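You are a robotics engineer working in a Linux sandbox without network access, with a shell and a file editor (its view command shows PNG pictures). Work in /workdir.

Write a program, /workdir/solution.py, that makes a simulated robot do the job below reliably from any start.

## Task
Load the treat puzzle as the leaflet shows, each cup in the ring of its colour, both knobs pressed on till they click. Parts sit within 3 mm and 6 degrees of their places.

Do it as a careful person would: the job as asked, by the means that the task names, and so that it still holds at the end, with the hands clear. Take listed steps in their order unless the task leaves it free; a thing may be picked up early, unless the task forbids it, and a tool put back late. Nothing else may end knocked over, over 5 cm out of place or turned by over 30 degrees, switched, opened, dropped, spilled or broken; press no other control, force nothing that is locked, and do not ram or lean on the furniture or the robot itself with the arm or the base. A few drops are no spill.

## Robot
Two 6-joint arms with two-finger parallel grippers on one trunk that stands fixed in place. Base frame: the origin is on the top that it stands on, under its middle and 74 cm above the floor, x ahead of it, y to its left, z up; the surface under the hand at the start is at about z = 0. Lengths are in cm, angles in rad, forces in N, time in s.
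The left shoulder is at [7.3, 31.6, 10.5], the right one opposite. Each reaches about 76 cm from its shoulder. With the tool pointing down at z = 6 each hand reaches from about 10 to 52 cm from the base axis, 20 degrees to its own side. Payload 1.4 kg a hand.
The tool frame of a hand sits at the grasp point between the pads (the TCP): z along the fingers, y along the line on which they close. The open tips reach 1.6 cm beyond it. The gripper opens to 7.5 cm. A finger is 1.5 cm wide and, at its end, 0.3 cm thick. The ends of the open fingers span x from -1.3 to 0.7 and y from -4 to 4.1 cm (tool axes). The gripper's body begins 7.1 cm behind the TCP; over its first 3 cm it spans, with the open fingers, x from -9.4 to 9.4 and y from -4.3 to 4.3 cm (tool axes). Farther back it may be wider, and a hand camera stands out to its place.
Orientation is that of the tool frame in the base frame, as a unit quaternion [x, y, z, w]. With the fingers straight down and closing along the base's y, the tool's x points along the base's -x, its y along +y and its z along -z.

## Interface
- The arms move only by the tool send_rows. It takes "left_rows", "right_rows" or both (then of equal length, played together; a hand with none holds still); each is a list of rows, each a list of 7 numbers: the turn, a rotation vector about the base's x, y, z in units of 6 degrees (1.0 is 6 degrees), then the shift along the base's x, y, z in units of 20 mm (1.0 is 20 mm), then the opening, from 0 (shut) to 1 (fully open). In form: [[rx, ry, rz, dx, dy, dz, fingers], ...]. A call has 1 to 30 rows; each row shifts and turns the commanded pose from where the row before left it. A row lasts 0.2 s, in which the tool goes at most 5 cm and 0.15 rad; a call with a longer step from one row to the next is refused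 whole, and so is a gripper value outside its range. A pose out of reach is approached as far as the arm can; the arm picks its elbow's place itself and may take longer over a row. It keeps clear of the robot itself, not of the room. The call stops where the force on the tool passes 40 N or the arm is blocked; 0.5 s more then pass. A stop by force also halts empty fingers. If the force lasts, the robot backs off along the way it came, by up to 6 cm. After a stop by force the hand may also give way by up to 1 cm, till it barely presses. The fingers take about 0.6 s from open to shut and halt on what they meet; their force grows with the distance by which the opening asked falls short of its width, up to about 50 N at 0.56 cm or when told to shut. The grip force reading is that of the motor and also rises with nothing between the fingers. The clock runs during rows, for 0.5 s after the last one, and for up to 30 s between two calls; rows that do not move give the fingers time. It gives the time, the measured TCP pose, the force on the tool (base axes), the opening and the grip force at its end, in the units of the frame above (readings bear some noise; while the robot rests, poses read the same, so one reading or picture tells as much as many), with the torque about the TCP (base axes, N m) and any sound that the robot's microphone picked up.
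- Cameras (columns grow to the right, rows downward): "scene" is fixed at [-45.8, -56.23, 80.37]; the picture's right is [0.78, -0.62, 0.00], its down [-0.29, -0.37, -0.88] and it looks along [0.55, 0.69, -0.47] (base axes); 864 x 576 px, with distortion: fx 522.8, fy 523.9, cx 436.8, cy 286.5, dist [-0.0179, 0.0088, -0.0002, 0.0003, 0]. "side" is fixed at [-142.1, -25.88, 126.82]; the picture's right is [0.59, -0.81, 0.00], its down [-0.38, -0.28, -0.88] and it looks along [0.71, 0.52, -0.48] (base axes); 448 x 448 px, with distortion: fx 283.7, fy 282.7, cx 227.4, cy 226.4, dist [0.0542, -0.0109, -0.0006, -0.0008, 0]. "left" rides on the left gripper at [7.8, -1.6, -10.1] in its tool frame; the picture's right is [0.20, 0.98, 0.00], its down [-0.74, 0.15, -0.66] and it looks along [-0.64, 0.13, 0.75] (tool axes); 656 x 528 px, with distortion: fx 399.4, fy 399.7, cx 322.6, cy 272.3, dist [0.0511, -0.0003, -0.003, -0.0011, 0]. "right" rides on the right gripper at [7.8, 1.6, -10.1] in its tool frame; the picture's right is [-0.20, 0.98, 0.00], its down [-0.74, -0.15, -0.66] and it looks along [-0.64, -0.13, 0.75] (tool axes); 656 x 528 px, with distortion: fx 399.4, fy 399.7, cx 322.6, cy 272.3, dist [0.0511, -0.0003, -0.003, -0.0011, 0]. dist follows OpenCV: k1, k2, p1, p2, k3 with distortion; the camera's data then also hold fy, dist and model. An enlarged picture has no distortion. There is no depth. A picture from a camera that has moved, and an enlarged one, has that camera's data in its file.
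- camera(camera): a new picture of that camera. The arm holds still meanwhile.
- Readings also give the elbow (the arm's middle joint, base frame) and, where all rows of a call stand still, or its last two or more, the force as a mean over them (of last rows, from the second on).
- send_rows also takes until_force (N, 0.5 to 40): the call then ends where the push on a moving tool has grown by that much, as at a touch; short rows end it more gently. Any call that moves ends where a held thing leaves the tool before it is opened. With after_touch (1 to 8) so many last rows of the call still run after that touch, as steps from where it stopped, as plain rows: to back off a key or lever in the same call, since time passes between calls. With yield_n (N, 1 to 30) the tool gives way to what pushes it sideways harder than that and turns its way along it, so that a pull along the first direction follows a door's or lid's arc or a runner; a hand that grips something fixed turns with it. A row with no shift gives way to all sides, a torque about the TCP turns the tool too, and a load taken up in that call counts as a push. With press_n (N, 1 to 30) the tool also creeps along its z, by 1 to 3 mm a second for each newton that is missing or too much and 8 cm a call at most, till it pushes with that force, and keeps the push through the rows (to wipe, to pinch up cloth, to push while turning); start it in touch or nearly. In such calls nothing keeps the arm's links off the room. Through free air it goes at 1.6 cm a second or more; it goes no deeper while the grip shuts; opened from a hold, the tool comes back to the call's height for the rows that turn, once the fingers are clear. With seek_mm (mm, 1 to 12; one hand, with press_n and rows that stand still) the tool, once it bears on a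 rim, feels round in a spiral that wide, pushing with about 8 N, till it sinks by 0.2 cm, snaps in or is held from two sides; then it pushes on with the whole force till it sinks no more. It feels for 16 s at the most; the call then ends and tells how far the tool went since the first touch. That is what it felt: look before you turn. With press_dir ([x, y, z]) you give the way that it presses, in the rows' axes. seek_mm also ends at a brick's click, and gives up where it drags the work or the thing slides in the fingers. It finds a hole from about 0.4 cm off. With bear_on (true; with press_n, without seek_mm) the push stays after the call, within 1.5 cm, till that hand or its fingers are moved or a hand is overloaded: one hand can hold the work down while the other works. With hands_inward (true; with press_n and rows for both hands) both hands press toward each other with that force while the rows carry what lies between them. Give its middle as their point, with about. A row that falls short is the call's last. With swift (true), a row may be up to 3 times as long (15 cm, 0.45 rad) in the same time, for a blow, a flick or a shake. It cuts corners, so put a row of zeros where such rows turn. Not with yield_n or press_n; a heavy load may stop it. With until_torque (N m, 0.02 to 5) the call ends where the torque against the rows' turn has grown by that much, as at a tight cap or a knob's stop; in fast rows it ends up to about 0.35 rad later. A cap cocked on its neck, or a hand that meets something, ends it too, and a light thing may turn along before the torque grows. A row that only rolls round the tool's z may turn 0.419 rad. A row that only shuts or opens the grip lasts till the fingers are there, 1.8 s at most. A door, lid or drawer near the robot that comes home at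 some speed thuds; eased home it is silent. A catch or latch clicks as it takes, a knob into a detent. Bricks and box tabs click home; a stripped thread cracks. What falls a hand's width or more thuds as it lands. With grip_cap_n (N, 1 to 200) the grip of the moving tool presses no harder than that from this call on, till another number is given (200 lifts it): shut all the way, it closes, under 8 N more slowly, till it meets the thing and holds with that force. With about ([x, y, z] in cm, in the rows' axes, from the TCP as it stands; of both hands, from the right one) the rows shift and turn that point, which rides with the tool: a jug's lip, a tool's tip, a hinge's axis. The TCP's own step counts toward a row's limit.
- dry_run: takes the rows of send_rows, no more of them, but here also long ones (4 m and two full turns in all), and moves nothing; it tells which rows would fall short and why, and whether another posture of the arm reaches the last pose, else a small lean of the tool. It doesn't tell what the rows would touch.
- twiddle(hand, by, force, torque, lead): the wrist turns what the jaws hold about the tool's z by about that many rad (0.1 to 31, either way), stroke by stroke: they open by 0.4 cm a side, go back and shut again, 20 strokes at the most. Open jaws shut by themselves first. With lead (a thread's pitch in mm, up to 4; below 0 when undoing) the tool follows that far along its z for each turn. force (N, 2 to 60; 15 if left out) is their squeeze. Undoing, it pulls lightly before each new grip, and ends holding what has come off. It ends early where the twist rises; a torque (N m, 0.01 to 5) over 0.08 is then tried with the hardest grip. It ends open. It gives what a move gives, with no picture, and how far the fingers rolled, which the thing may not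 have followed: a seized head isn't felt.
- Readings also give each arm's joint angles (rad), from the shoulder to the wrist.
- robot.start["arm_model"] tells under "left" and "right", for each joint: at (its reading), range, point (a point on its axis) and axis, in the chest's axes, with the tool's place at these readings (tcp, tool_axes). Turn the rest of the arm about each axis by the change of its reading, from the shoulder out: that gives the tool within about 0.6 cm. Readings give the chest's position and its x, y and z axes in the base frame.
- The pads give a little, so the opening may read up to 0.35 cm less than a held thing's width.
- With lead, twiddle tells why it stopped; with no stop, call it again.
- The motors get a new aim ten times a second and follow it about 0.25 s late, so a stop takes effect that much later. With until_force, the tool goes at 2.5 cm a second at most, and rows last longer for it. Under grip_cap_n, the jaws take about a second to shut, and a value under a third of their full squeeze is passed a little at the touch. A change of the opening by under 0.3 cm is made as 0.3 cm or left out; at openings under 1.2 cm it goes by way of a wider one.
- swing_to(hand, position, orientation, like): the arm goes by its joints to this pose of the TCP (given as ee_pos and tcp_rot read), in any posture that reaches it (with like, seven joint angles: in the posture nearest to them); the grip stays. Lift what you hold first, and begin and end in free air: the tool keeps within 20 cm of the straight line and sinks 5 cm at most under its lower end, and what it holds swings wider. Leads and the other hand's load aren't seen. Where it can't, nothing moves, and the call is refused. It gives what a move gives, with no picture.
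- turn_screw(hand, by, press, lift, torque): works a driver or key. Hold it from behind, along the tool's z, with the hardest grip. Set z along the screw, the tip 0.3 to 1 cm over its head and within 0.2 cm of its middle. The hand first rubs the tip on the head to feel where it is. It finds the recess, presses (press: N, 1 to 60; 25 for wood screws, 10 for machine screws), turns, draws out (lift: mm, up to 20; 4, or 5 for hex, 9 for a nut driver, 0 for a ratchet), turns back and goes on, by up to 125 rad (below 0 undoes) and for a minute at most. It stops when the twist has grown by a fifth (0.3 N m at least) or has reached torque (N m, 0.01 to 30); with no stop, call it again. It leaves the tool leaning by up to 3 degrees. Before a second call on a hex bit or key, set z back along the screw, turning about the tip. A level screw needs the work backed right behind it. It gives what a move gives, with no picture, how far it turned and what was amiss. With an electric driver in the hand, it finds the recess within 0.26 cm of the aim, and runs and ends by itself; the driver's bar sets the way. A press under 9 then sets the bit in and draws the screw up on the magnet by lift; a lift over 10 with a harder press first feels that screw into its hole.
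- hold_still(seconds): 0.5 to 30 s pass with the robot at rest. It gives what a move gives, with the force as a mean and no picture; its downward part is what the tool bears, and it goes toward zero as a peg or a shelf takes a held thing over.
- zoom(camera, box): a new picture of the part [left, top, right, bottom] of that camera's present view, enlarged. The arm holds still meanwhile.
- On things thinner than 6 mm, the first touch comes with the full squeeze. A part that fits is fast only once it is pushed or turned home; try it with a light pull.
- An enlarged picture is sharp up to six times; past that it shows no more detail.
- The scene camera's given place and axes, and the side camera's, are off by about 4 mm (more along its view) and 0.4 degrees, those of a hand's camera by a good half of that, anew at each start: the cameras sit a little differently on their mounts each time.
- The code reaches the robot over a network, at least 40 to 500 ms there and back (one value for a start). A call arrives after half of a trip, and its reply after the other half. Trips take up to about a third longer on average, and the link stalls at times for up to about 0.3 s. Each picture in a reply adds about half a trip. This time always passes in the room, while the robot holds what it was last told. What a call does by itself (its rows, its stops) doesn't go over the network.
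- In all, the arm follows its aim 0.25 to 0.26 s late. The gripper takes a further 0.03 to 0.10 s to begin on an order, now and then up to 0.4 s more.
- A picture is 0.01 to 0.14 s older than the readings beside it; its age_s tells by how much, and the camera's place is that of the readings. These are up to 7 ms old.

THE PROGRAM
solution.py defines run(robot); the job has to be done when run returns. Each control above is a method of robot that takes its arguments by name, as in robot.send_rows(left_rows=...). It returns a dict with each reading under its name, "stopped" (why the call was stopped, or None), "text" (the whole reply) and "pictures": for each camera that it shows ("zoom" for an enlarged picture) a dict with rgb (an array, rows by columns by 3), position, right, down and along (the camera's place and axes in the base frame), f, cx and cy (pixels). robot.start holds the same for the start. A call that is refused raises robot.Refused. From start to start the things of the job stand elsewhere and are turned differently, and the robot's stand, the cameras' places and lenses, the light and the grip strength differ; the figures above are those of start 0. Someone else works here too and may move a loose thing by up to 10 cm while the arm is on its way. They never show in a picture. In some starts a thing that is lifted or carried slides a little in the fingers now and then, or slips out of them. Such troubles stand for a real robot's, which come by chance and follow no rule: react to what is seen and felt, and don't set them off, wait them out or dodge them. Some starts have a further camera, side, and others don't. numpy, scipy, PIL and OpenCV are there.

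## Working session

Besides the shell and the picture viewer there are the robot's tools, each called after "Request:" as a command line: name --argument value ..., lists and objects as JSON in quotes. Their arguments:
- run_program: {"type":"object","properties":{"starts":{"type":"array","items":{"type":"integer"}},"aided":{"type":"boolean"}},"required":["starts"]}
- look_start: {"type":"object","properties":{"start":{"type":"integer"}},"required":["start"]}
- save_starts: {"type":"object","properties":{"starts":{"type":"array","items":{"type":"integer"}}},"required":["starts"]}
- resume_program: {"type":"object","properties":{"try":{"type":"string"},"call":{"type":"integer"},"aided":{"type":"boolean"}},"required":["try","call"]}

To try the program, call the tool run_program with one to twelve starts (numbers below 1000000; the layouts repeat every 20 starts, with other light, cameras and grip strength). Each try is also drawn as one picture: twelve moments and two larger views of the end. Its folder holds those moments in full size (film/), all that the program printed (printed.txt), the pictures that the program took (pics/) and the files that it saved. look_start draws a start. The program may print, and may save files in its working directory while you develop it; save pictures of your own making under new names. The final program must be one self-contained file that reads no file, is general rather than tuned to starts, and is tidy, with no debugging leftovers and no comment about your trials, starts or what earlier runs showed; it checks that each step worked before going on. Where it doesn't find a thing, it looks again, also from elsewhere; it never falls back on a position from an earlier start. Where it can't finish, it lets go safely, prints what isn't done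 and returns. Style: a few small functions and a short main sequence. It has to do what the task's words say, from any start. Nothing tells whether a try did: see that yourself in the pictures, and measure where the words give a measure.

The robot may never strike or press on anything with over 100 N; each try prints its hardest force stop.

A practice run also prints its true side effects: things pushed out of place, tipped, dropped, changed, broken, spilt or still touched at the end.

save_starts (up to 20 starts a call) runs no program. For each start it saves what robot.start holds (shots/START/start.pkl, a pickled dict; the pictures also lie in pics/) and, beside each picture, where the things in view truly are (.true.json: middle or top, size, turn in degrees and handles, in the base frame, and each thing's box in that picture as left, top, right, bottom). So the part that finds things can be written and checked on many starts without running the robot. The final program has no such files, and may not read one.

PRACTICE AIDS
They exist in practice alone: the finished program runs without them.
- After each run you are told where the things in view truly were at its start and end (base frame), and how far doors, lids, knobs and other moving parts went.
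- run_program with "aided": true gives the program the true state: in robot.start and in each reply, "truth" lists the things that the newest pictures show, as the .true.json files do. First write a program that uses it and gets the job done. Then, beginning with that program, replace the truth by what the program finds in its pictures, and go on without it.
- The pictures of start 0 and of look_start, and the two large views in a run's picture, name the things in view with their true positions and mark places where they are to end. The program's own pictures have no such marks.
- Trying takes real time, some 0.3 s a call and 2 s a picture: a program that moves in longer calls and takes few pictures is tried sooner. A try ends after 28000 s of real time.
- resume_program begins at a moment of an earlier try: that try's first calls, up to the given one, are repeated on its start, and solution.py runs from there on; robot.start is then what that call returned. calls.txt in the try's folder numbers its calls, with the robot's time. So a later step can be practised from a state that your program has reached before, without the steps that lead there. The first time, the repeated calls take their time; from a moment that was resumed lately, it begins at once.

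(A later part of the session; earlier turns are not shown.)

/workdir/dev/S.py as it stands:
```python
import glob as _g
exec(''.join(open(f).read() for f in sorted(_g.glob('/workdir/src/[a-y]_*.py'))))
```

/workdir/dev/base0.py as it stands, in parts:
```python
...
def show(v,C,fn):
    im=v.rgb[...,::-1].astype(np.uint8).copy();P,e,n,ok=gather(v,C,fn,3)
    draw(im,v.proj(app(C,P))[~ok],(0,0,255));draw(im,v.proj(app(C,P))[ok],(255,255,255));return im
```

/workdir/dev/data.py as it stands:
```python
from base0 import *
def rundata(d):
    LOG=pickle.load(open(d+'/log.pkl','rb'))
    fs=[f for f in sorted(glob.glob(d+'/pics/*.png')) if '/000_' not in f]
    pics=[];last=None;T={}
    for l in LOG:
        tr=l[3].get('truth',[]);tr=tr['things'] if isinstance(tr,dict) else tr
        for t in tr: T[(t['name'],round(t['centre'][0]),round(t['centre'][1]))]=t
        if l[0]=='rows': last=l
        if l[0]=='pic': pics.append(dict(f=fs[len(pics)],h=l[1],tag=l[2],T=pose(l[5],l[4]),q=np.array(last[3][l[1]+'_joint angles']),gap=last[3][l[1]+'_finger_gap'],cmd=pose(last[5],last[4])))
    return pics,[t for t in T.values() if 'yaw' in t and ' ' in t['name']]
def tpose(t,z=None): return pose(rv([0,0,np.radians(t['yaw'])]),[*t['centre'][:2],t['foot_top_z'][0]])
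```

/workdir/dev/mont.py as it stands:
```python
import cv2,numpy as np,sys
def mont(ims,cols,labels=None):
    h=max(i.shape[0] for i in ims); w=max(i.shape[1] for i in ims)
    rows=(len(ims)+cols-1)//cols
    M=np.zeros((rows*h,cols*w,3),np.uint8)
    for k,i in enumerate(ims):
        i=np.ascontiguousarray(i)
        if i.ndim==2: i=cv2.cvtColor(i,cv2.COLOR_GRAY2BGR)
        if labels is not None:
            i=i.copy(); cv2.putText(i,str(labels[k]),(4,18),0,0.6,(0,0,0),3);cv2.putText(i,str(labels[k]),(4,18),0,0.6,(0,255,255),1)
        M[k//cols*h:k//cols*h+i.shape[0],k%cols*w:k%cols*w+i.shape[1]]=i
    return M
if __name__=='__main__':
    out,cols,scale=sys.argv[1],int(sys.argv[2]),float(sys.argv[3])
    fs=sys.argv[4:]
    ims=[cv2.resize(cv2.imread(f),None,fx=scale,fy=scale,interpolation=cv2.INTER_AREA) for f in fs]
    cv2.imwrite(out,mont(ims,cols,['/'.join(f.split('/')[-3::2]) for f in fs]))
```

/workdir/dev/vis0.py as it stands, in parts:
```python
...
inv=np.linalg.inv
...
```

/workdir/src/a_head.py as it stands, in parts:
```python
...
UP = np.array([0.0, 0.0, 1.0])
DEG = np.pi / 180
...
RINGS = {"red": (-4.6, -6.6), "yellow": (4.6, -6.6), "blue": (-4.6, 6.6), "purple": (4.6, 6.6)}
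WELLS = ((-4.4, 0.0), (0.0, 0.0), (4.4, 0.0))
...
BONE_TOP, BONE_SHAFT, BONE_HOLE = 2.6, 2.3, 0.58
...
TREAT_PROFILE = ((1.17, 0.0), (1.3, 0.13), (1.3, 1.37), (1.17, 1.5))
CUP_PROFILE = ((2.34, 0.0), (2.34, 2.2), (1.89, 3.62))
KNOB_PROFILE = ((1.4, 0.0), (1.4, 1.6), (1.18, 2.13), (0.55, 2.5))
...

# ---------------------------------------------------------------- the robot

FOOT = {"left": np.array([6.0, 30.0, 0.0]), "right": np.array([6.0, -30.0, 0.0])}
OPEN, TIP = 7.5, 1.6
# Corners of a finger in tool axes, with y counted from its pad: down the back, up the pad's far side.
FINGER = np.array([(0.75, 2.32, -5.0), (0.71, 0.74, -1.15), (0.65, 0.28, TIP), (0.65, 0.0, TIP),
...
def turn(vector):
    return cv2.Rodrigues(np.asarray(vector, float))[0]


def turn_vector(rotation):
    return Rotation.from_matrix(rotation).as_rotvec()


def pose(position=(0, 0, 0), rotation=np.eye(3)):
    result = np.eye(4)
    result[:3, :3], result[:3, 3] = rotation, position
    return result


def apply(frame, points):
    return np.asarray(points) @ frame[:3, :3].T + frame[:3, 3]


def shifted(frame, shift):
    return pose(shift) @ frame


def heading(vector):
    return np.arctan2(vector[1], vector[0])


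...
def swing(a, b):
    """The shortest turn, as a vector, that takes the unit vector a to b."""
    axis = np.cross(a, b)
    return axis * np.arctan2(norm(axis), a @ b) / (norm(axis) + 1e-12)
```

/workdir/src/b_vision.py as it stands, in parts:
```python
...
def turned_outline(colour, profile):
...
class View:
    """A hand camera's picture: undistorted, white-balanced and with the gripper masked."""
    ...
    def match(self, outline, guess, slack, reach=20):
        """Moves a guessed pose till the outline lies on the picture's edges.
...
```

```bash
cd /workdir/src && python3 - <<'E'
s=open('a_head.py').read()
s=s.replace('''# ---------------------------------------------------------------- the robot
''','''
@dataclass(frozen=True)
class Kind:
    name: str
    colour: str
    profile: tuple      # empty for the bone
    width: float        # between the pads
    height: float
    tips: float         # how high over its foot the fingertips take it
    squeeze: float      # N
    entry: float        # how high over its seat it meets its rim or post


LIVER, MINT = (Kind(f"{colour} treat", colour, TREAT_PROFILE, 2.6, 1.5, 0.45, 5, 0.45)
               for colour in ("liver", "mint"))
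CUPS = [Kind(f"{colour} cup", colour, CUP_PROFILE, 4.7, 3.8, 1.1, 10, 1.5) for colour in RINGS]
KNOB = Kind("knob", "orange", KNOB_PROFILE, 2.8, 2.5, 0.45, 40, 1.5)
BONE = Kind("bone", "white", (), 2 * BONE_SHAFT, BONE_TOP, 0.9, 40, POST_TOP - PLATE_TOP)

# The leaflet's steps in their order: each part with its seat in the base's frame.
STEPS = ([(LIVER, (x, y, PLATE_TOP)) for x, y in WELLS]
         + [(MINT, (x, y, PLATE_TOP)) for x, y in RINGS.values()]
         + [(BONE, (0.0, 0.0, PLATE_TOP))]
         + [(cup, (*RINGS[cup.colour], PLATE_TOP)) for cup in CUPS]
         + [(KNOB, (x, 0.0, PLATE_TOP + BONE_TOP)) for x in (-POST_X, POST_X)])

# ---------------------------------------------------------------- the robot
''')
s=s.replace('''OPEN, TIP = 7.5, 1.6
''','''SHOULDER, UPPER_ARM, FOREARM, WRIST = (2.0, 0.0, 10.5), 26.4, 25.22, 7.4
HAND = np.array([4.4, 0.0, 16.63])      # from the wrist's middle to the TCP, tool axes
WRIST_LIMITS = np.array([1.53, 1.53, 2.05])
FRICTION = np.array([4, 8, 8, 4, 4, 5]) / 1000      # how far an aim must lead to move a joint
OPEN, TIP = 7.5, 1.6
''')
s+='''def hand_turn(bearing, tilt=0.0):
    """Fingers down and the camera facing the bearing; a tilt over 0 raises the camera."""
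    return turn(bearing * UP) @ turn((0, np.pi + tilt, 0))


def tool_at(hand, joints):
    frame = pose(FOOT[hand])
    links = (SHOULDER, UPPER_ARM * UP, FOREARM * UP, WRIST * UP, (0, 0, 0), HAND)
    for axis, angle, link in zip(np.eye(3)[[2, 1, 1, 1, 0, 2]], joints, links):
        frame = frame @ pose(rotation=turn(axis * angle)) @ pose(link)
    return frame


def joints_at(hand, tool):
    """The joint angles for a tool pose; out of reach, the elbow's comes out as 0."""
    wrist = apply(tool, -HAND) - FOOT[hand]
    plane = turn(heading(wrist) * UP)
    axes = plane.T @ tool[:3, :3]
    pitch = np.arctan2(axes[0, 2], axes[2, 2]) % (2 * np.pi)
    last = turn((0, -pitch, 0)) @ axes
    span = plane.T @ wrist - SHOULDER - WRIST * turn((0, pitch, 0))[:, 2]
    elbow = np.arccos(np.clip((span @ span - UPPER_ARM ** 2 - FOREARM ** 2) / (2 * UPPER_ARM * FOREARM), -1, 1))
    shoulder = (np.arctan2(span[0], span[2])
                - np.arctan2(FOREARM * np.sin(elbow), UPPER_ARM + FOREARM * np.cos(elbow)))
    return np.array([heading(wrist), shoulder, elbow, pitch - shoulder - elbow,
                     np.arctan2(-last[1, 2], last[2, 2]), np.arctan2(-last[0, 1], last[0, 0])])


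def leeway(hand, tool):
    """How far the joint that is nearest to its limit is from it."""
    joints = joints_at(hand, tool)
    return min(joints[2] - 0.3, 2.8 - joints[2], *(WRIST_LIMITS - abs(joints[3:])))


'''
open('a_head.py','w').write(s)
E
cat > d_arm.py <<'E'
# ---------------------------------------------------------------- an arm

class Setback(Exception):
    """A step did not work; it may be tried again."""


class Arm:
    """Moves one arm. Poses are true ones: the readings' lean and sag are taken out."""

    def __init__(self, robot, hand):
        self.robot, self.hand = robot, hand
        self.error, self.sightings = np.zeros(3), 0     # lean along and across the arm, and sag
        self.opening, self.sounds = OPEN, ""
        self.read(robot.start)
        self.aim, self.aim_known = self.reading, False
        self.mount = camera_mount(robot.start["pictures"][hand], self.reading)

    def read(self, reply):
        rotation = Rotation.from_quat(reply[f"{self.hand}_tcp_rot"]).as_matrix()
        self.reading = pose(reply[f"{self.hand}_ee_pos"], rotation)
        self.gap, self.posture = reply[f"{self.hand}_finger_gap"], reply[f"{self.hand}_joint angles"]
        self.force = np.array(reply[f"{self.hand}_wrist_force"])
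        self.clicked = "click" in reply["text"]

    def corrected(self, frame, sign=1):
        lean = turn(heading(frame[:3, 3] - FOOT[self.hand]) * UP) @ (*self.error[:2], 0)
        return pose(frame[:3, 3] + sign * self.error[2] * UP, turn(sign * lean) @ frame[:3, :3])

    @property
    def tool(self):
        return self.corrected(self.reading)

    def learn_level(self, base):
        """The base lies level on the table, so the way it seems to lie shows the readings' error."""
        place = self.tool[:3, 3]
        lean = turn(-heading(place - FOOT[self.hand]) * UP) @ swing(base[:3, 2], UP)
        self.sightings += 1
        self.error += np.r_[lean[:2], apply(inv(base), place)[2] - place[2]] / min(self.sightings, 4)

    def look(self):
        picture = self.robot.camera(camera=self.hand)["pictures"][self.hand]
        return View(picture, self.tool, self.mount, self.gap)

    def rows(self, aims):
        rows = [[*turn_vector(b[:3, :3] @ a[:3, :3].T) / (6 * DEG), *(b - a)[:3, 3] / 2, self.opening / OPEN]
                for a, b in zip([self.aim, *aims], aims)]
        return {f"{self.hand}_rows": np.array(rows).tolist()}

    def send(self, aims, **options):
        for first in range(0, len(aims), 30):
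            batch = aims[first:first + 30]
            reply = self.robot.send_rows(**self.rows(batch), **options)
            self.read(reply)
            self.aim = batch[-1]
            if reply["stopped"]:
                self.aim, self.aim_known = self.reading, False
                raise Setback(reply["stopped"])

    def regain_aim(self):
        """Rows are relative; after a stop only a swing to where the arm is makes its aim known again."""
        if not self.aim_known:
            self.aim, self.aim_known = self.reading, True
            self.read(self.robot.swing_to(
                hand=self.hand, position=self.aim[:3, 3].tolist(), like=list(self.posture),
                orientation=Rotation.from_matrix(self.aim[:3, :3]).as_quat().tolist()))

    def path(self, stops, stride):
        """Aims along straight lines, the hand turning the way that its wrist allows."""
        aims = [self.aim]
        for stop in stops:
            a, b = aims[-1], self.corrected(stop, -1)
            change = joints_at(self.hand, b) - joints_at(self.hand, a)
            spin = change[0] - change[5]
            rest = turn_vector(a[:3, :3].T @ turn(-spin * UP) @ b[:3, :3])
            count = int(max(norm((b - a)[:3, 3]) / stride, (abs(spin) + norm(rest)) / 0.14)) + 1
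            aims += [pose(a[:3, 3] + k * (b - a)[:3, 3], turn(k * spin * UP) @ a[:3, :3] @ turn(k * rest))
                     for k in np.arange(1, count + 1) / count]
        return aims[1:]

    def can_pass(self, *stops):
        aims = self.path(stops, 3.0)
        aims = aims[::-1][::len(aims) // 30 + 1][::-1]
        return "fall short" not in self.robot.dry_run(**self.rows(aims))["text"]

    def move(self, *stops, stride=2.5):
        self.send(self.path(stops, stride))
        if norm((self.aim - self.reading)[:3, 3]) > 2:
            self.aim, self.aim_known = self.reading, False
            raise Setback("the arm fell short")

    def settle(self, goal, within=0.04, tries=4):
        """Goes to a nearby pose exactly, each joint's aim leading by what its friction takes."""
        goal = self.corrected(goal, -1)
        wanted = joints_at(self.hand, goal)
        for _ in range(tries):
            distance = norm((goal - self.reading)[:3, 3])
            twist = norm(turn_vector(goal[:3, :3] @ self.reading[:3, :3].T))
            if distance < within and twist < within / 7:
                return
            now, aim = joints_at(self.hand, self.reading), joints_at(self.hand, self.aim)
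            way = np.sign(wanted - now)
            lead = way * np.clip(way * (aim - now), FRICTION, 3 * FRICTION)
            lead *= np.clip(abs(wanted - now) / 0.0006, 0, 1)
            count = int(max(distance / 0.4, twist / 0.04)) + 1
            self.send([tool_at(self.hand, now + lead + (wanted - now) * min(k / count, 1))
                       for k in range(1, count + 2)])

    def open(self, opening):
        self.opening = min(opening, OPEN)
        self.send([self.aim] * 2)

    def shut(self, squeeze):
        self.opening = 0.0
        self.send([self.aim] * 3, grip_cap_n=squeeze)


E
cat > c_find.py <<'E'
def slack(lean, spin, shift, rise):
    return np.array([lean * DEG, lean * DEG, spin * DEG, shift, shift, rise])


def outline_of(kind):
    return turned_outline(kind.colour, kind.profile) if kind.profile else bone_outline


def camera_mount(picture, tool):
    """The camera's pose on its hand, set right by where the open fingers show."""
    axes = Rotation.from_matrix(np.c_[picture["right"], picture["down"], picture["along"]]).as_matrix()
    given = inv(tool) @ pose(picture["position"], axes)
    fingers = View(picture, np.eye(4), given).match(fingers_outline, np.eye(4), slack(0.3, 0.3, 0.4, 0.4), 32)
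    return inv(fingers.pose) @ given if fingers.share > 0.5 else given


E
cd ../dev; cat > hooks.py <<'E'

# ================= dev hooks
import pickle as _pk, time as _time
np.set_printoptions(precision=2,suppress=True,linewidth=200)
_L=[];_TR={};_T=[0];_N=[0]
def say(*a):
    with open('log.txt','a') as f: print(f'#{_N[0]} {_T[0]:.0f}s',*a,file=f)
class _Spy:
    def __init__(s,r): s._r=r; s.start=r.start; s.Refused=r.Refused; s._tr(r.start)
    def _tr(s,r):
        t=r.get('truth')
        if t: _TR['now']=[x for x in (t['things'] if isinstance(t,dict) else t) if 'yaw' in x]
    def __getattr__(s,n):
        f=getattr(s._r,n)
        def g(**k):
            _N[0]+=1
            try: r=f(**k)
            except s._r.Refused as e: say('REFUSED',n,e); raise
            _T[0]=r.get('t',_T[0]); s._tr(r)
            if n not in('camera','zoom','dry_run'):
                x=[l for l in r['text'].split('\n') if not l.startswith(('t:','left_','right_','chest','left joints','right joints'))]
                if x or r['stopped']: say('NOTE',n,r['stopped'],x)
            if n=='dry_run' and 'fall short' in r['text']: say('DRY',r['text'][:130])
            return r
        return g
E
cat > build.sh <<'E'
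#!/bin/bash
# usage: build.sh [extra files...]  -> solution.py
cd /workdir; cat src/[a-y]_*.py "$@" > solution.py; python3 -m py_compile solution.py
E
chmod +x build.sh; cat > x1.py <<'E'
def run(robot):
    robot=_Spy(robot);t=[t for t in _TR['now'] if t['name']=='puzzle base'][0]
    B0=pose([*t['centre'][:2],0],turn(UP*t['yaw']*DEG));rng=np.random.default_rng(0)
    for h,off,tilt in(('left',(0,0),0),('right',(-2,-3),-15)):
        A=Arm(robot,h);A.regain_aim()
        p=B0[:3,3]+(*off,9);R=hand_turn(heading(p-FOOT[h])+.3,tilt*DEG)
        A.move(pose(p,R));v=A.look();m=v.match(base_outline,B0,slack(3,3,1,1),60);A.learn_level(m.pose)
        v=A.look();m=v.match(base_outline,B0,slack(3,3,1,1),45);B=m.pose;say(h,A.error,m.hits,m.share)
        for k in range(5):
            G=inv(B)@pose(p+rng.normal(size=3)*[1,1,.3]-UP*1.5,R)
            for it in range(4):
                if it==3: G=shifted(G,-.7*UP)
                goal=B@G;o=[]
                for j in range(4):
                    n=_N[0];A.settle(goal,tries=1)
                    if _N[0]>n:o.append(round(10*float(norm((A.tool-goal)[:3,3])),1))
                v=A.look();B=v.match(base_outline,B,slack(3,3,1,1),12).pose;T=inv(B)@A.tool
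                say(h,k,it,o,'true mm',10*(T-G)[:3,3],turn_vector(T[:3,:3]@G[:3,:3].T)/DEG)
        A.move(pose(p,R),pose(FOOT[h]+(20,0,12),hand_turn(0)))
E
./build.sh dev/hooks.py dev/x1.py; python3 - <<'E'
from util import *
T=pose([25,10,8],hand_turn(-1.2,.3));q=joints_at('left',T);print(q,abs(tool_at('left',q)-T).max())
print(joints_at('left',pose([19.56, 52.49, 11.61],Rotation.from_quat([0.0, 1.0, 0.002, -0.004]).as_matrix())))
E
```

```text
[-0.91  0.45  1.3   1.68 -0.09  0.28] 1.0658141036401503e-14
[ 0.89  0.06  1.56  1.52 -0.01  0.89]
```

```bash
cd /workdir && ls src dev && cat src/a_head.py src/b_vision.py
```

```text
dev:
S.py
base0.py
big.pkl
build.sh
c1.py
cal.pkl
data.py
ds.py
f1.py
f2.py
f3.py
f4.py
g1.py
g2.py
g3.py
g4.py
g5.py
hooks.py
j1.py
k1.py
kin0.py
lib0.py
lib1.py
mont.py
tab.py
util.py
vis0.py
x1.py

src:
a_head.py
b_vision.py
c_find.py
d_arm.py
"""Loads the treat puzzle: liver treats, mint treats, bone cover, cups, lock knobs.

The arms' readings are some millimetres and degrees off, so every grasp and every fit is steered
by the hand cameras: outline models of the parts are matched to the pictures, and a part and its
place are measured in the same picture. Lengths are in cm, angles in rad; poses are 4 x 4 matrices.
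"""
from dataclasses import dataclass

import cv2
import numpy as np
from numpy.linalg import inv, norm
from scipy.spatial.transform import Rotation

UP = np.array([0.0, 0.0, 1.0])
DEG = np.pi / 180

# ---------------------------------------------------------------- the puzzle

PLATE_HALF, PLATE_TOP, PLATE_BEVEL = (12.2, 10.0), 1.6, 0.12
RING_OUTER, RING_INNER, RING_HEIGHT = 2.9, 2.5, 0.7
RINGS = {"red": (-4.6, -6.6), "yellow": (4.6, -6.6), "blue": (-4.6, 6.6), "purple": (4.6, 6.6)}
WELLS = ((-4.4, 0.0), (0.0, 0.0), (4.4, 0.0))
POST_X, POST_RADIUS, POST_TOP = 8.8, 0.47, 5.7
BONE_TOP, BONE_SHAFT, BONE_HOLE = 2.6, 2.3, 0.58
BONE_QUARTER = ((10.42, 0.0), (11.1, 1.35), (11.08, 1.9), (10.65, 2.75), (10.35, 3.13), (9.9, 3.37),
                (8.0, 3.37), (7.6, 3.13), (6.7, BONE_SHAFT), (0.0, BONE_SHAFT))
TRAY_FLOOR = 0.8

# Turned parts, as (radius, height) from the foot up.
TREAT_PROFILE = ((1.17, 0.0), (1.3, 0.13), (1.3, 1.37), (1.17, 1.5))
CUP_PROFILE = ((2.34, 0.0), (2.34, 2.2), (1.89, 3.62))
KNOB_PROFILE = ((1.4, 0.0), (1.4, 1.6), (1.18, 2.13), (0.55, 2.5))

# Colours, as ranges of (lowest hue, highest hue, least saturation, most saturation).
COLOURS = {
    "teal": [(150, 197, 0.2, 1)],
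    "blue": [(203, 250, 0.17, 1)],
    "purple": [(254, 342, 0.2, 1)],
    "red": [(-17, 7, 0.35, 1), (7, 13, 0.66, 1)],
    "liver": [(7, 23.5, 0.33, 0.72)],
    "orange": [(15, 37, 0.63, 1)],
    "yellow": [(38, 58, 0.57, 1), (48, 58, 0.38, 1)],
    "mint": [(58, 135, 0.33, 1)],
}


@dataclass(frozen=True)
class Kind:
    name: str
    colour: str
    profile: tuple      # empty for the bone
    width: float        # between the pads
    height: float
    tips: float         # how high over its foot the fingertips take it
    squeeze: float      # N
    entry: float        # how high over its seat it meets its rim or post


LIVER, MINT = (Kind(f"{colour} treat", colour, TREAT_PROFILE, 2.6, 1.5, 0.45, 5, 0.45)
               for colour in ("liver", "mint"))
CUPS = [Kind(f"{colour} cup", colour, CUP_PROFILE, 4.7, 3.8, 1.1, 10, 1.5) for colour in RINGS]
KNOB = Kind("knob", "orange", KNOB_PROFILE, 2.8, 2.5, 0.45, 40, 1.5)
BONE = Kind("bone", "white", (), 2 * BONE_SHAFT, BONE_TOP, 0.9, 40, POST_TOP - PLATE_TOP)

# The leaflet's steps in their order: each part with its seat in the base's frame.
STEPS = ([(LIVER, (x, y, PLATE_TOP)) for x, y in WELLS]
         + [(MINT, (x, y, PLATE_TOP)) for x, y in RINGS.values()]
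         + [(BONE, (0.0, 0.0, PLATE_TOP))]
         + [(cup, (*RINGS[cup.colour], PLATE_TOP)) for cup in CUPS]
         + [(KNOB, (x, 0.0, PLATE_TOP + BONE_TOP)) for x in (-POST_X, POST_X)])

# ---------------------------------------------------------------- the robot

FOOT = {"left": np.array([6.0, 30.0, 0.0]), "right": np.array([6.0, -30.0, 0.0])}
SHOULDER, UPPER_ARM, FOREARM, WRIST = (2.0, 0.0, 10.5), 26.4, 25.22, 7.4
HAND = np.array([4.4, 0.0, 16.63])      # from the wrist's middle to the TCP, tool axes
WRIST_LIMITS = np.array([1.53, 1.53, 2.05])
FRICTION = np.array([4, 8, 8, 4, 4, 5]) / 1000      # how far an aim must lead to move a joint
OPEN, TIP = 7.5, 1.6
# Corners of a finger in tool axes, with y counted from its pad: down the back, up the pad's far side.
FINGER = np.array([(0.75, 2.32, -5.0), (0.71, 0.74, -1.15), (0.65, 0.28, TIP), (0.65, 0.0, TIP),
                   (-0.62, 0.0, TIP), (-4.49, 0.17, -3.0)])


# ---------------------------------------------------------------- geometry

def turn(vector):
    return cv2.Rodrigues(np.asarray(vector, float))[0]


def turn_vector(rotation):
    return Rotation.from_matrix(rotation).as_rotvec()


def pose(position=(0, 0, 0), rotation=np.eye(3)):
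    result = np.eye(4)
    result[:3, :3], result[:3, 3] = rotation, position
    return result


def apply(frame, points):
    return np.asarray(points) @ frame[:3, :3].T + frame[:3, 3]


def shifted(frame, shift):
    return pose(shift) @ frame


def heading(vector):
    return np.arctan2(vector[1], vector[0])


def wrap(angle):
    return (angle + np.pi) % (2 * np.pi) - np.pi


def swing(a, b):
    """The shortest turn, as a vector, that takes the unit vector a to b."""
    axis = np.cross(a, b)
    return axis * np.arctan2(norm(axis), a @ b) / (norm(axis) + 1e-12)


def hand_turn(bearing, tilt=0.0):
    """Fingers down and the camera facing the bearing; a tilt over 0 raises the camera."""
    return turn(bearing * UP) @ turn((0, np.pi + tilt, 0))


def tool_at(hand, joints):
    frame = pose(FOOT[hand])
    links = (SHOULDER, UPPER_ARM * UP, FOREARM * UP, WRIST * UP, (0, 0, 0), HAND)
    for axis, angle, link in zip(np.eye(3)[[2, 1, 1, 1, 0, 2]], joints, links):
        frame = frame @ pose(rotation=turn(axis * angle)) @ pose(link)
    return frame


def joints_at(hand, tool):
    """The joint angles for a tool pose; out of reach, the elbow's comes out as 0."""
    wrist = apply(tool, -HAND) - FOOT[hand]
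    plane = turn(heading(wrist) * UP)
    axes = plane.T @ tool[:3, :3]
    pitch = np.arctan2(axes[0, 2], axes[2, 2]) % (2 * np.pi)
    last = turn((0, -pitch, 0)) @ axes
    span = plane.T @ wrist - SHOULDER - WRIST * turn((0, pitch, 0))[:, 2]
    elbow = np.arccos(np.clip((span @ span - UPPER_ARM ** 2 - FOREARM ** 2) / (2 * UPPER_ARM * FOREARM), -1, 1))
    shoulder = (np.arctan2(span[0], span[2])
                - np.arctan2(FOREARM * np.sin(elbow), UPPER_ARM + FOREARM * np.cos(elbow)))
    return np.array([heading(wrist), shoulder, elbow, pitch - shoulder - elbow,
                     np.arctan2(-last[1, 2], last[2, 2]), np.arctan2(-last[0, 1], last[0, 0])])


def leeway(hand, tool):
    """How far the joint that is nearest to its limit is from it."""
    joints = joints_at(hand, tool)
    return min(joints[2] - 0.3, 2.8 - joints[2], *(WRIST_LIMITS - abs(joints[3:])))


# ---------------------------------------------------------------- outline models
# An outline is a function of the eye's place in the thing's own frame. It lists stretches of
# (colour, points, tangents) that run anticlockwise round that colour as the eye sees it.

def spokes(count, first=0.0, last=2 * np.pi):
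    angles = first + (last - first) * (np.arange(count) + 0.5) / count
    return np.c_[np.cos(angles), np.sin(angles), np.zeros(count)]


def wall(colour, points, outward, low, high, eye):
    """An upright wall shows its foot where it faces the eye and its top edge elsewhere."""
    heights = np.where(((eye - points) * outward).sum(1) > 0, low, high)
    return colour, points + heights[:, None] * UP, np.cross(UP, outward)


def polyline(colour, corners, count):
    steps = np.diff(corners, axis=0)
    ends = np.cumsum(norm(steps, axis=1))
    along = (np.arange(count) + 0.5) / count * ends[-1]
    leg = np.searchsorted(ends, along)
    tangents = steps[leg] / norm(steps[leg], axis=1)[:, None]
    return colour, corners[leg + 1] - (ends[leg] - along)[:, None] * tangents, tangents


def turned_outline(colour, profile):
    mesh = np.vstack([radius * spokes(40) + height * UP for radius, height in profile])

    def outline(eye):
        rays = (mesh - eye) @ turn(swing(-UP, -eye / norm(eye)))
        hull = cv2.convexHull(np.float32(-100 * rays[:, :2] / rays[:, 2:]), returnPoints=False)[:, 0]
        return [polyline(colour, mesh[np.r_[hull, hull[0]]], 72)]
    return outline


def base_outline(eye):
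    stretches = []
    for colour, (x, y) in RINGS.items():
        for radius, side in ((RING_OUTER, 1), (RING_INNER, -1)):
            stretches.append(wall(colour, (x, y, 0) + radius * spokes(48), side * spokes(48),
                                  PLATE_TOP, PLATE_TOP + RING_HEIGHT, eye))
    half = np.r_[PLATE_HALF, 0]
    for out in spokes(4, -45 * DEG, 315 * DEG):
        edge = out * half + np.outer(np.linspace(-1, 1, 28), np.cross(UP, out) * (half - 2.7))
        if (eye - edge[0]) @ out < 0:
            edge = edge - 0.3 * PLATE_BEVEL * out
        stretches.append(wall("teal", edge, np.tile(out, (28, 1)), PLATE_BEVEL,
                              PLATE_TOP - 0.3 * PLATE_BEVEL, eye))
    for x in (-POST_X, POST_X):
        across = np.cross(UP, eye - (x, 0, 0))
        across *= POST_RADIUS / norm(across)
        shank = np.array([(x, 0, POST_TOP - 1.3), (x, 0, POST_TOP - 0.5)])
        stretches += [polyline("teal", shank + across, 6), polyline("teal", shank[::-1] - across, 6)]
    return stretches


def bone_outline(_eye):
    """The edges of the bone's top face, and its two holes."""
    quarter = np.array([(x, y, BONE_TOP) for x, y in BONE_QUARTER])
    half = np.vstack([quarter, quarter[-2::-1] * (-1, 1, 1)])
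    hole = BONE_HOLE * spokes(24) + BONE_TOP * UP
    return [stretch for end in (1, -1) for stretch in (
        polyline("white", half * (end, end, 1), 70),
        ("dark", hole + (end * POST_X, 0, 0), np.cross(UP, spokes(24))))]


def finger_corners(gap):
    finger = FINGER + (0, gap / 2, 0)
    return finger, finger[::-1] * (1, -1, 1)


def fingers_outline(_eye):
    return [stretch for corners in finger_corners(OPEN)
            for stretch in (polyline("dark", corners, 60), polyline("dark", corners[2:4], 3))]


# ---------------------------------------------------------------- seeing

@dataclass
class Match:
    pose: np.ndarray
    hits: int       # outline points that lie on an edge in the picture
    share: float    # their share of the points in view


class View:
    """A hand camera's picture: undistorted, white-balanced and with the gripper masked."""

    def __init__(self, picture, tool, mount, gap=None):
        self.tool, self.camera = tool, tool @ mount
        self.lens = np.array([[picture["f"], 0, picture["cx"]],
                              [0, picture.get("fy", picture["f"]), picture["cy"]], [0, 0, 1]])
        layers = np.dstack([picture["rgb"], np.ones(picture["rgb"].shape[:2])]).astype(np.float32)
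        layers = cv2.undistort(layers, self.lens, np.array(picture.get("dist", [0] * 5), float))
        self.clear = self._clear(layers[..., 3], gap)
        self.rgb = self._balanced(layers[..., :3] / 255)
        self.hsv = cv2.cvtColor(cv2.GaussianBlur(self.rgb, (0, 0), 0.9), cv2.COLOR_RGB2HSV)
        self.masks = {}

    def _clear(self, filled, gap):
        clear = np.uint8(filled > 0.99)
        if gap is not None:
            for corners, order in zip(finger_corners(gap), (1, -1)):
                pixels = self.project(apply(self.tool, corners))[::order]
                root = np.vstack([pixels[[0, 1, 4, 5]], pixels[0] + (order * 40, 60), pixels[5] + (0, 60)])
                for piece in (pixels[1:], root):
                    cv2.fillConvexPoly(clear, cv2.convexHull(np.int32(np.rint(piece))), 0)
            clear[int(0.8 * len(clear)):] = 0
        return cv2.erode(clear, np.ones((9, 9)), borderValue=0).astype(np.float32)

    def _balanced(self, rgb):
        few = rgb[::3, ::3][self.clear[::3, ::3] > 0]
        pale = few[(few.min(1) > 0.79 * few.max(1)) & (few.max(1) > 0.4)]
        self.white = np.median(pale, axis=0) if len(pale) > 100 else np.full(3, 0.65)
        return np.float32(rgb * self.white.mean() / self.white)

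    def mask(self, colour):
        if colour not in self.masks:
            hue, saturation, value = cv2.split(self.hsv)
            if colour == "dark":
                mask = value < 0.72 * cv2.dilate(value, np.ones((25, 25)))
            elif colour == "white":
                mask = (saturation < 0.15) & (value > 0.5 * self.white.mean())
            else:
                mask = np.any([((hue - a) % 360 < b - a) & (saturation > low) & (saturation <= high)
                               for a, b, low, high in COLOURS[colour]], axis=0)
            self.masks[colour] = np.float32(mask)
        return self.masks[colour]

    def project(self, points):
        rays = apply(inv(self.camera), points) @ self.lens.T
        return rays[..., :2] / np.maximum(rays[..., 2:], 0.1)

    def ground(self, pixel, height):
        """Where the pixel's ray meets the level plane at that height."""
        ray = self.camera[:3, :3] @ inv(self.lens) @ (*pixel, 1)
        return self.camera[:3, 3] + ray * (height - self.camera[2, 3]) / min(ray[2], -0.05)

    @staticmethod
    def sample(image, pixels):
        pixels = np.float32(np.clip(pixels, -100, 5000))
        return cv2.remap(image, pixels[..., 0], pixels[..., 1], cv2.INTER_LINEAR)

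    def edges(self, colours, pixels, normals, reach):
        """How far along each normal its colour ends, whether it does, and whether that is in view."""
        steps = np.arange(-reach - 4.5, reach + 5)
        lines = pixels[:, None] + steps[:, None] * normals[:, None]
        inside = np.zeros(lines.shape[:2])
        for colour in set(colours):
            inside[colours == colour] = self.sample(self.mask(colour), lines[colours == colour])
        windows = np.lib.stride_tricks.sliding_window_view
        ending = windows(inside, 10, axis=1) @ np.array([1, 1, 1, 1, 0, 0, -1, -1, -1, -1]) / 4
        change = windows(self.sample(self.rgb, lines), 10, axis=1)[..., 3:7] @ (0.5, 0.5, -0.5, -0.5)
        score = norm(change, axis=2) * ending * (ending > 0.3) * self.sample(self.clear, lines)[:, 5:-4]
        offsets = np.arange(-reach, reach + 1.0)
        best = offsets[np.argmax(score / (1 + 2 * (offsets / reach) ** 2), axis=1)]
        for _ in range(2):
            fine = best[:, None] + np.arange(-2.75, 3, 0.5)
            shades = self.sample(self.rgb, pixels[:, None] + fine[..., None] * normals[:, None])
            shades = shades - shades[:, -2:].mean(1, keepdims=True)
            full = shades[:, :2].mean(1, keepdims=True)
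            best = best + np.clip((shades * full).sum(2) / ((full ** 2).sum(2) + 1e-6), 0, 1).sum(1) / 2 - 3
        return best, score.max(1) > 0.03, self.sample(self.clear, pixels[:, None])[:, 0] > 0.5

    def observe(self, outline, frame, reach):
        stretches = outline(apply(inv(frame), self.camera[:3, 3]))
        colours = np.concatenate([[colour] * len(points) for colour, points, _ in stretches])
        points, tangents = (np.vstack([stretch[k] for stretch in stretches]) for k in (1, 2))
        pixels = self.project(apply(frame, points))
        along = self.project(apply(frame, points + 0.01 * tangents)) - pixels
        normals = np.c_[-along[:, 1], along[:, 0]] / (norm(along, axis=1)[:, None] + 1e-9)
        return (points, pixels, normals, *self.edges(colours, pixels, normals, reach))

    def match(self, outline, guess, slack, reach=20):
        """Moves a guessed pose till the outline lies on the picture's edges.

        slack tells how far the guess may be off: three turns and three shifts in its own axes.
        """
        def moved(change):
            return guess @ pose(change[3:] * slack[3:], turn(change[:3] * slack[:3]))

        change = np.zeros(6)
        for width in [w for w in (60, 45, 32, 32, 20, 20, 12, 8, 5, 3, 3) if w <= reach]:
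            points, pixels, normals, offsets, found, _ = self.observe(outline, moved(change), width)
            goals = (pixels + offsets[:, None] * normals)[found]

            def misses(change):
                return ((self.project(apply(moved(change), points[found])) - goals) * normals[found]).sum(1)

            for _ in range(3):
                miss = misses(change)
                slopes = np.array([misses(change + 0.01 * axis) - miss for axis in np.eye(6)]) / 0.01
                weights = 1 / ((width / 3) ** 2 + 2 * miss ** 2)
                change -= np.linalg.solve(slopes * weights @ slopes.T + np.eye(6),
                                          slopes @ (weights * miss) + change)
        *_, offsets, found, in_view = self.observe(outline, moved(change), 3)
        hits = int(np.sum(found & in_view & (abs(offsets) < 1.5)))
        return Match(moved(change), hits, hits / max(in_view.sum(), 1))
```

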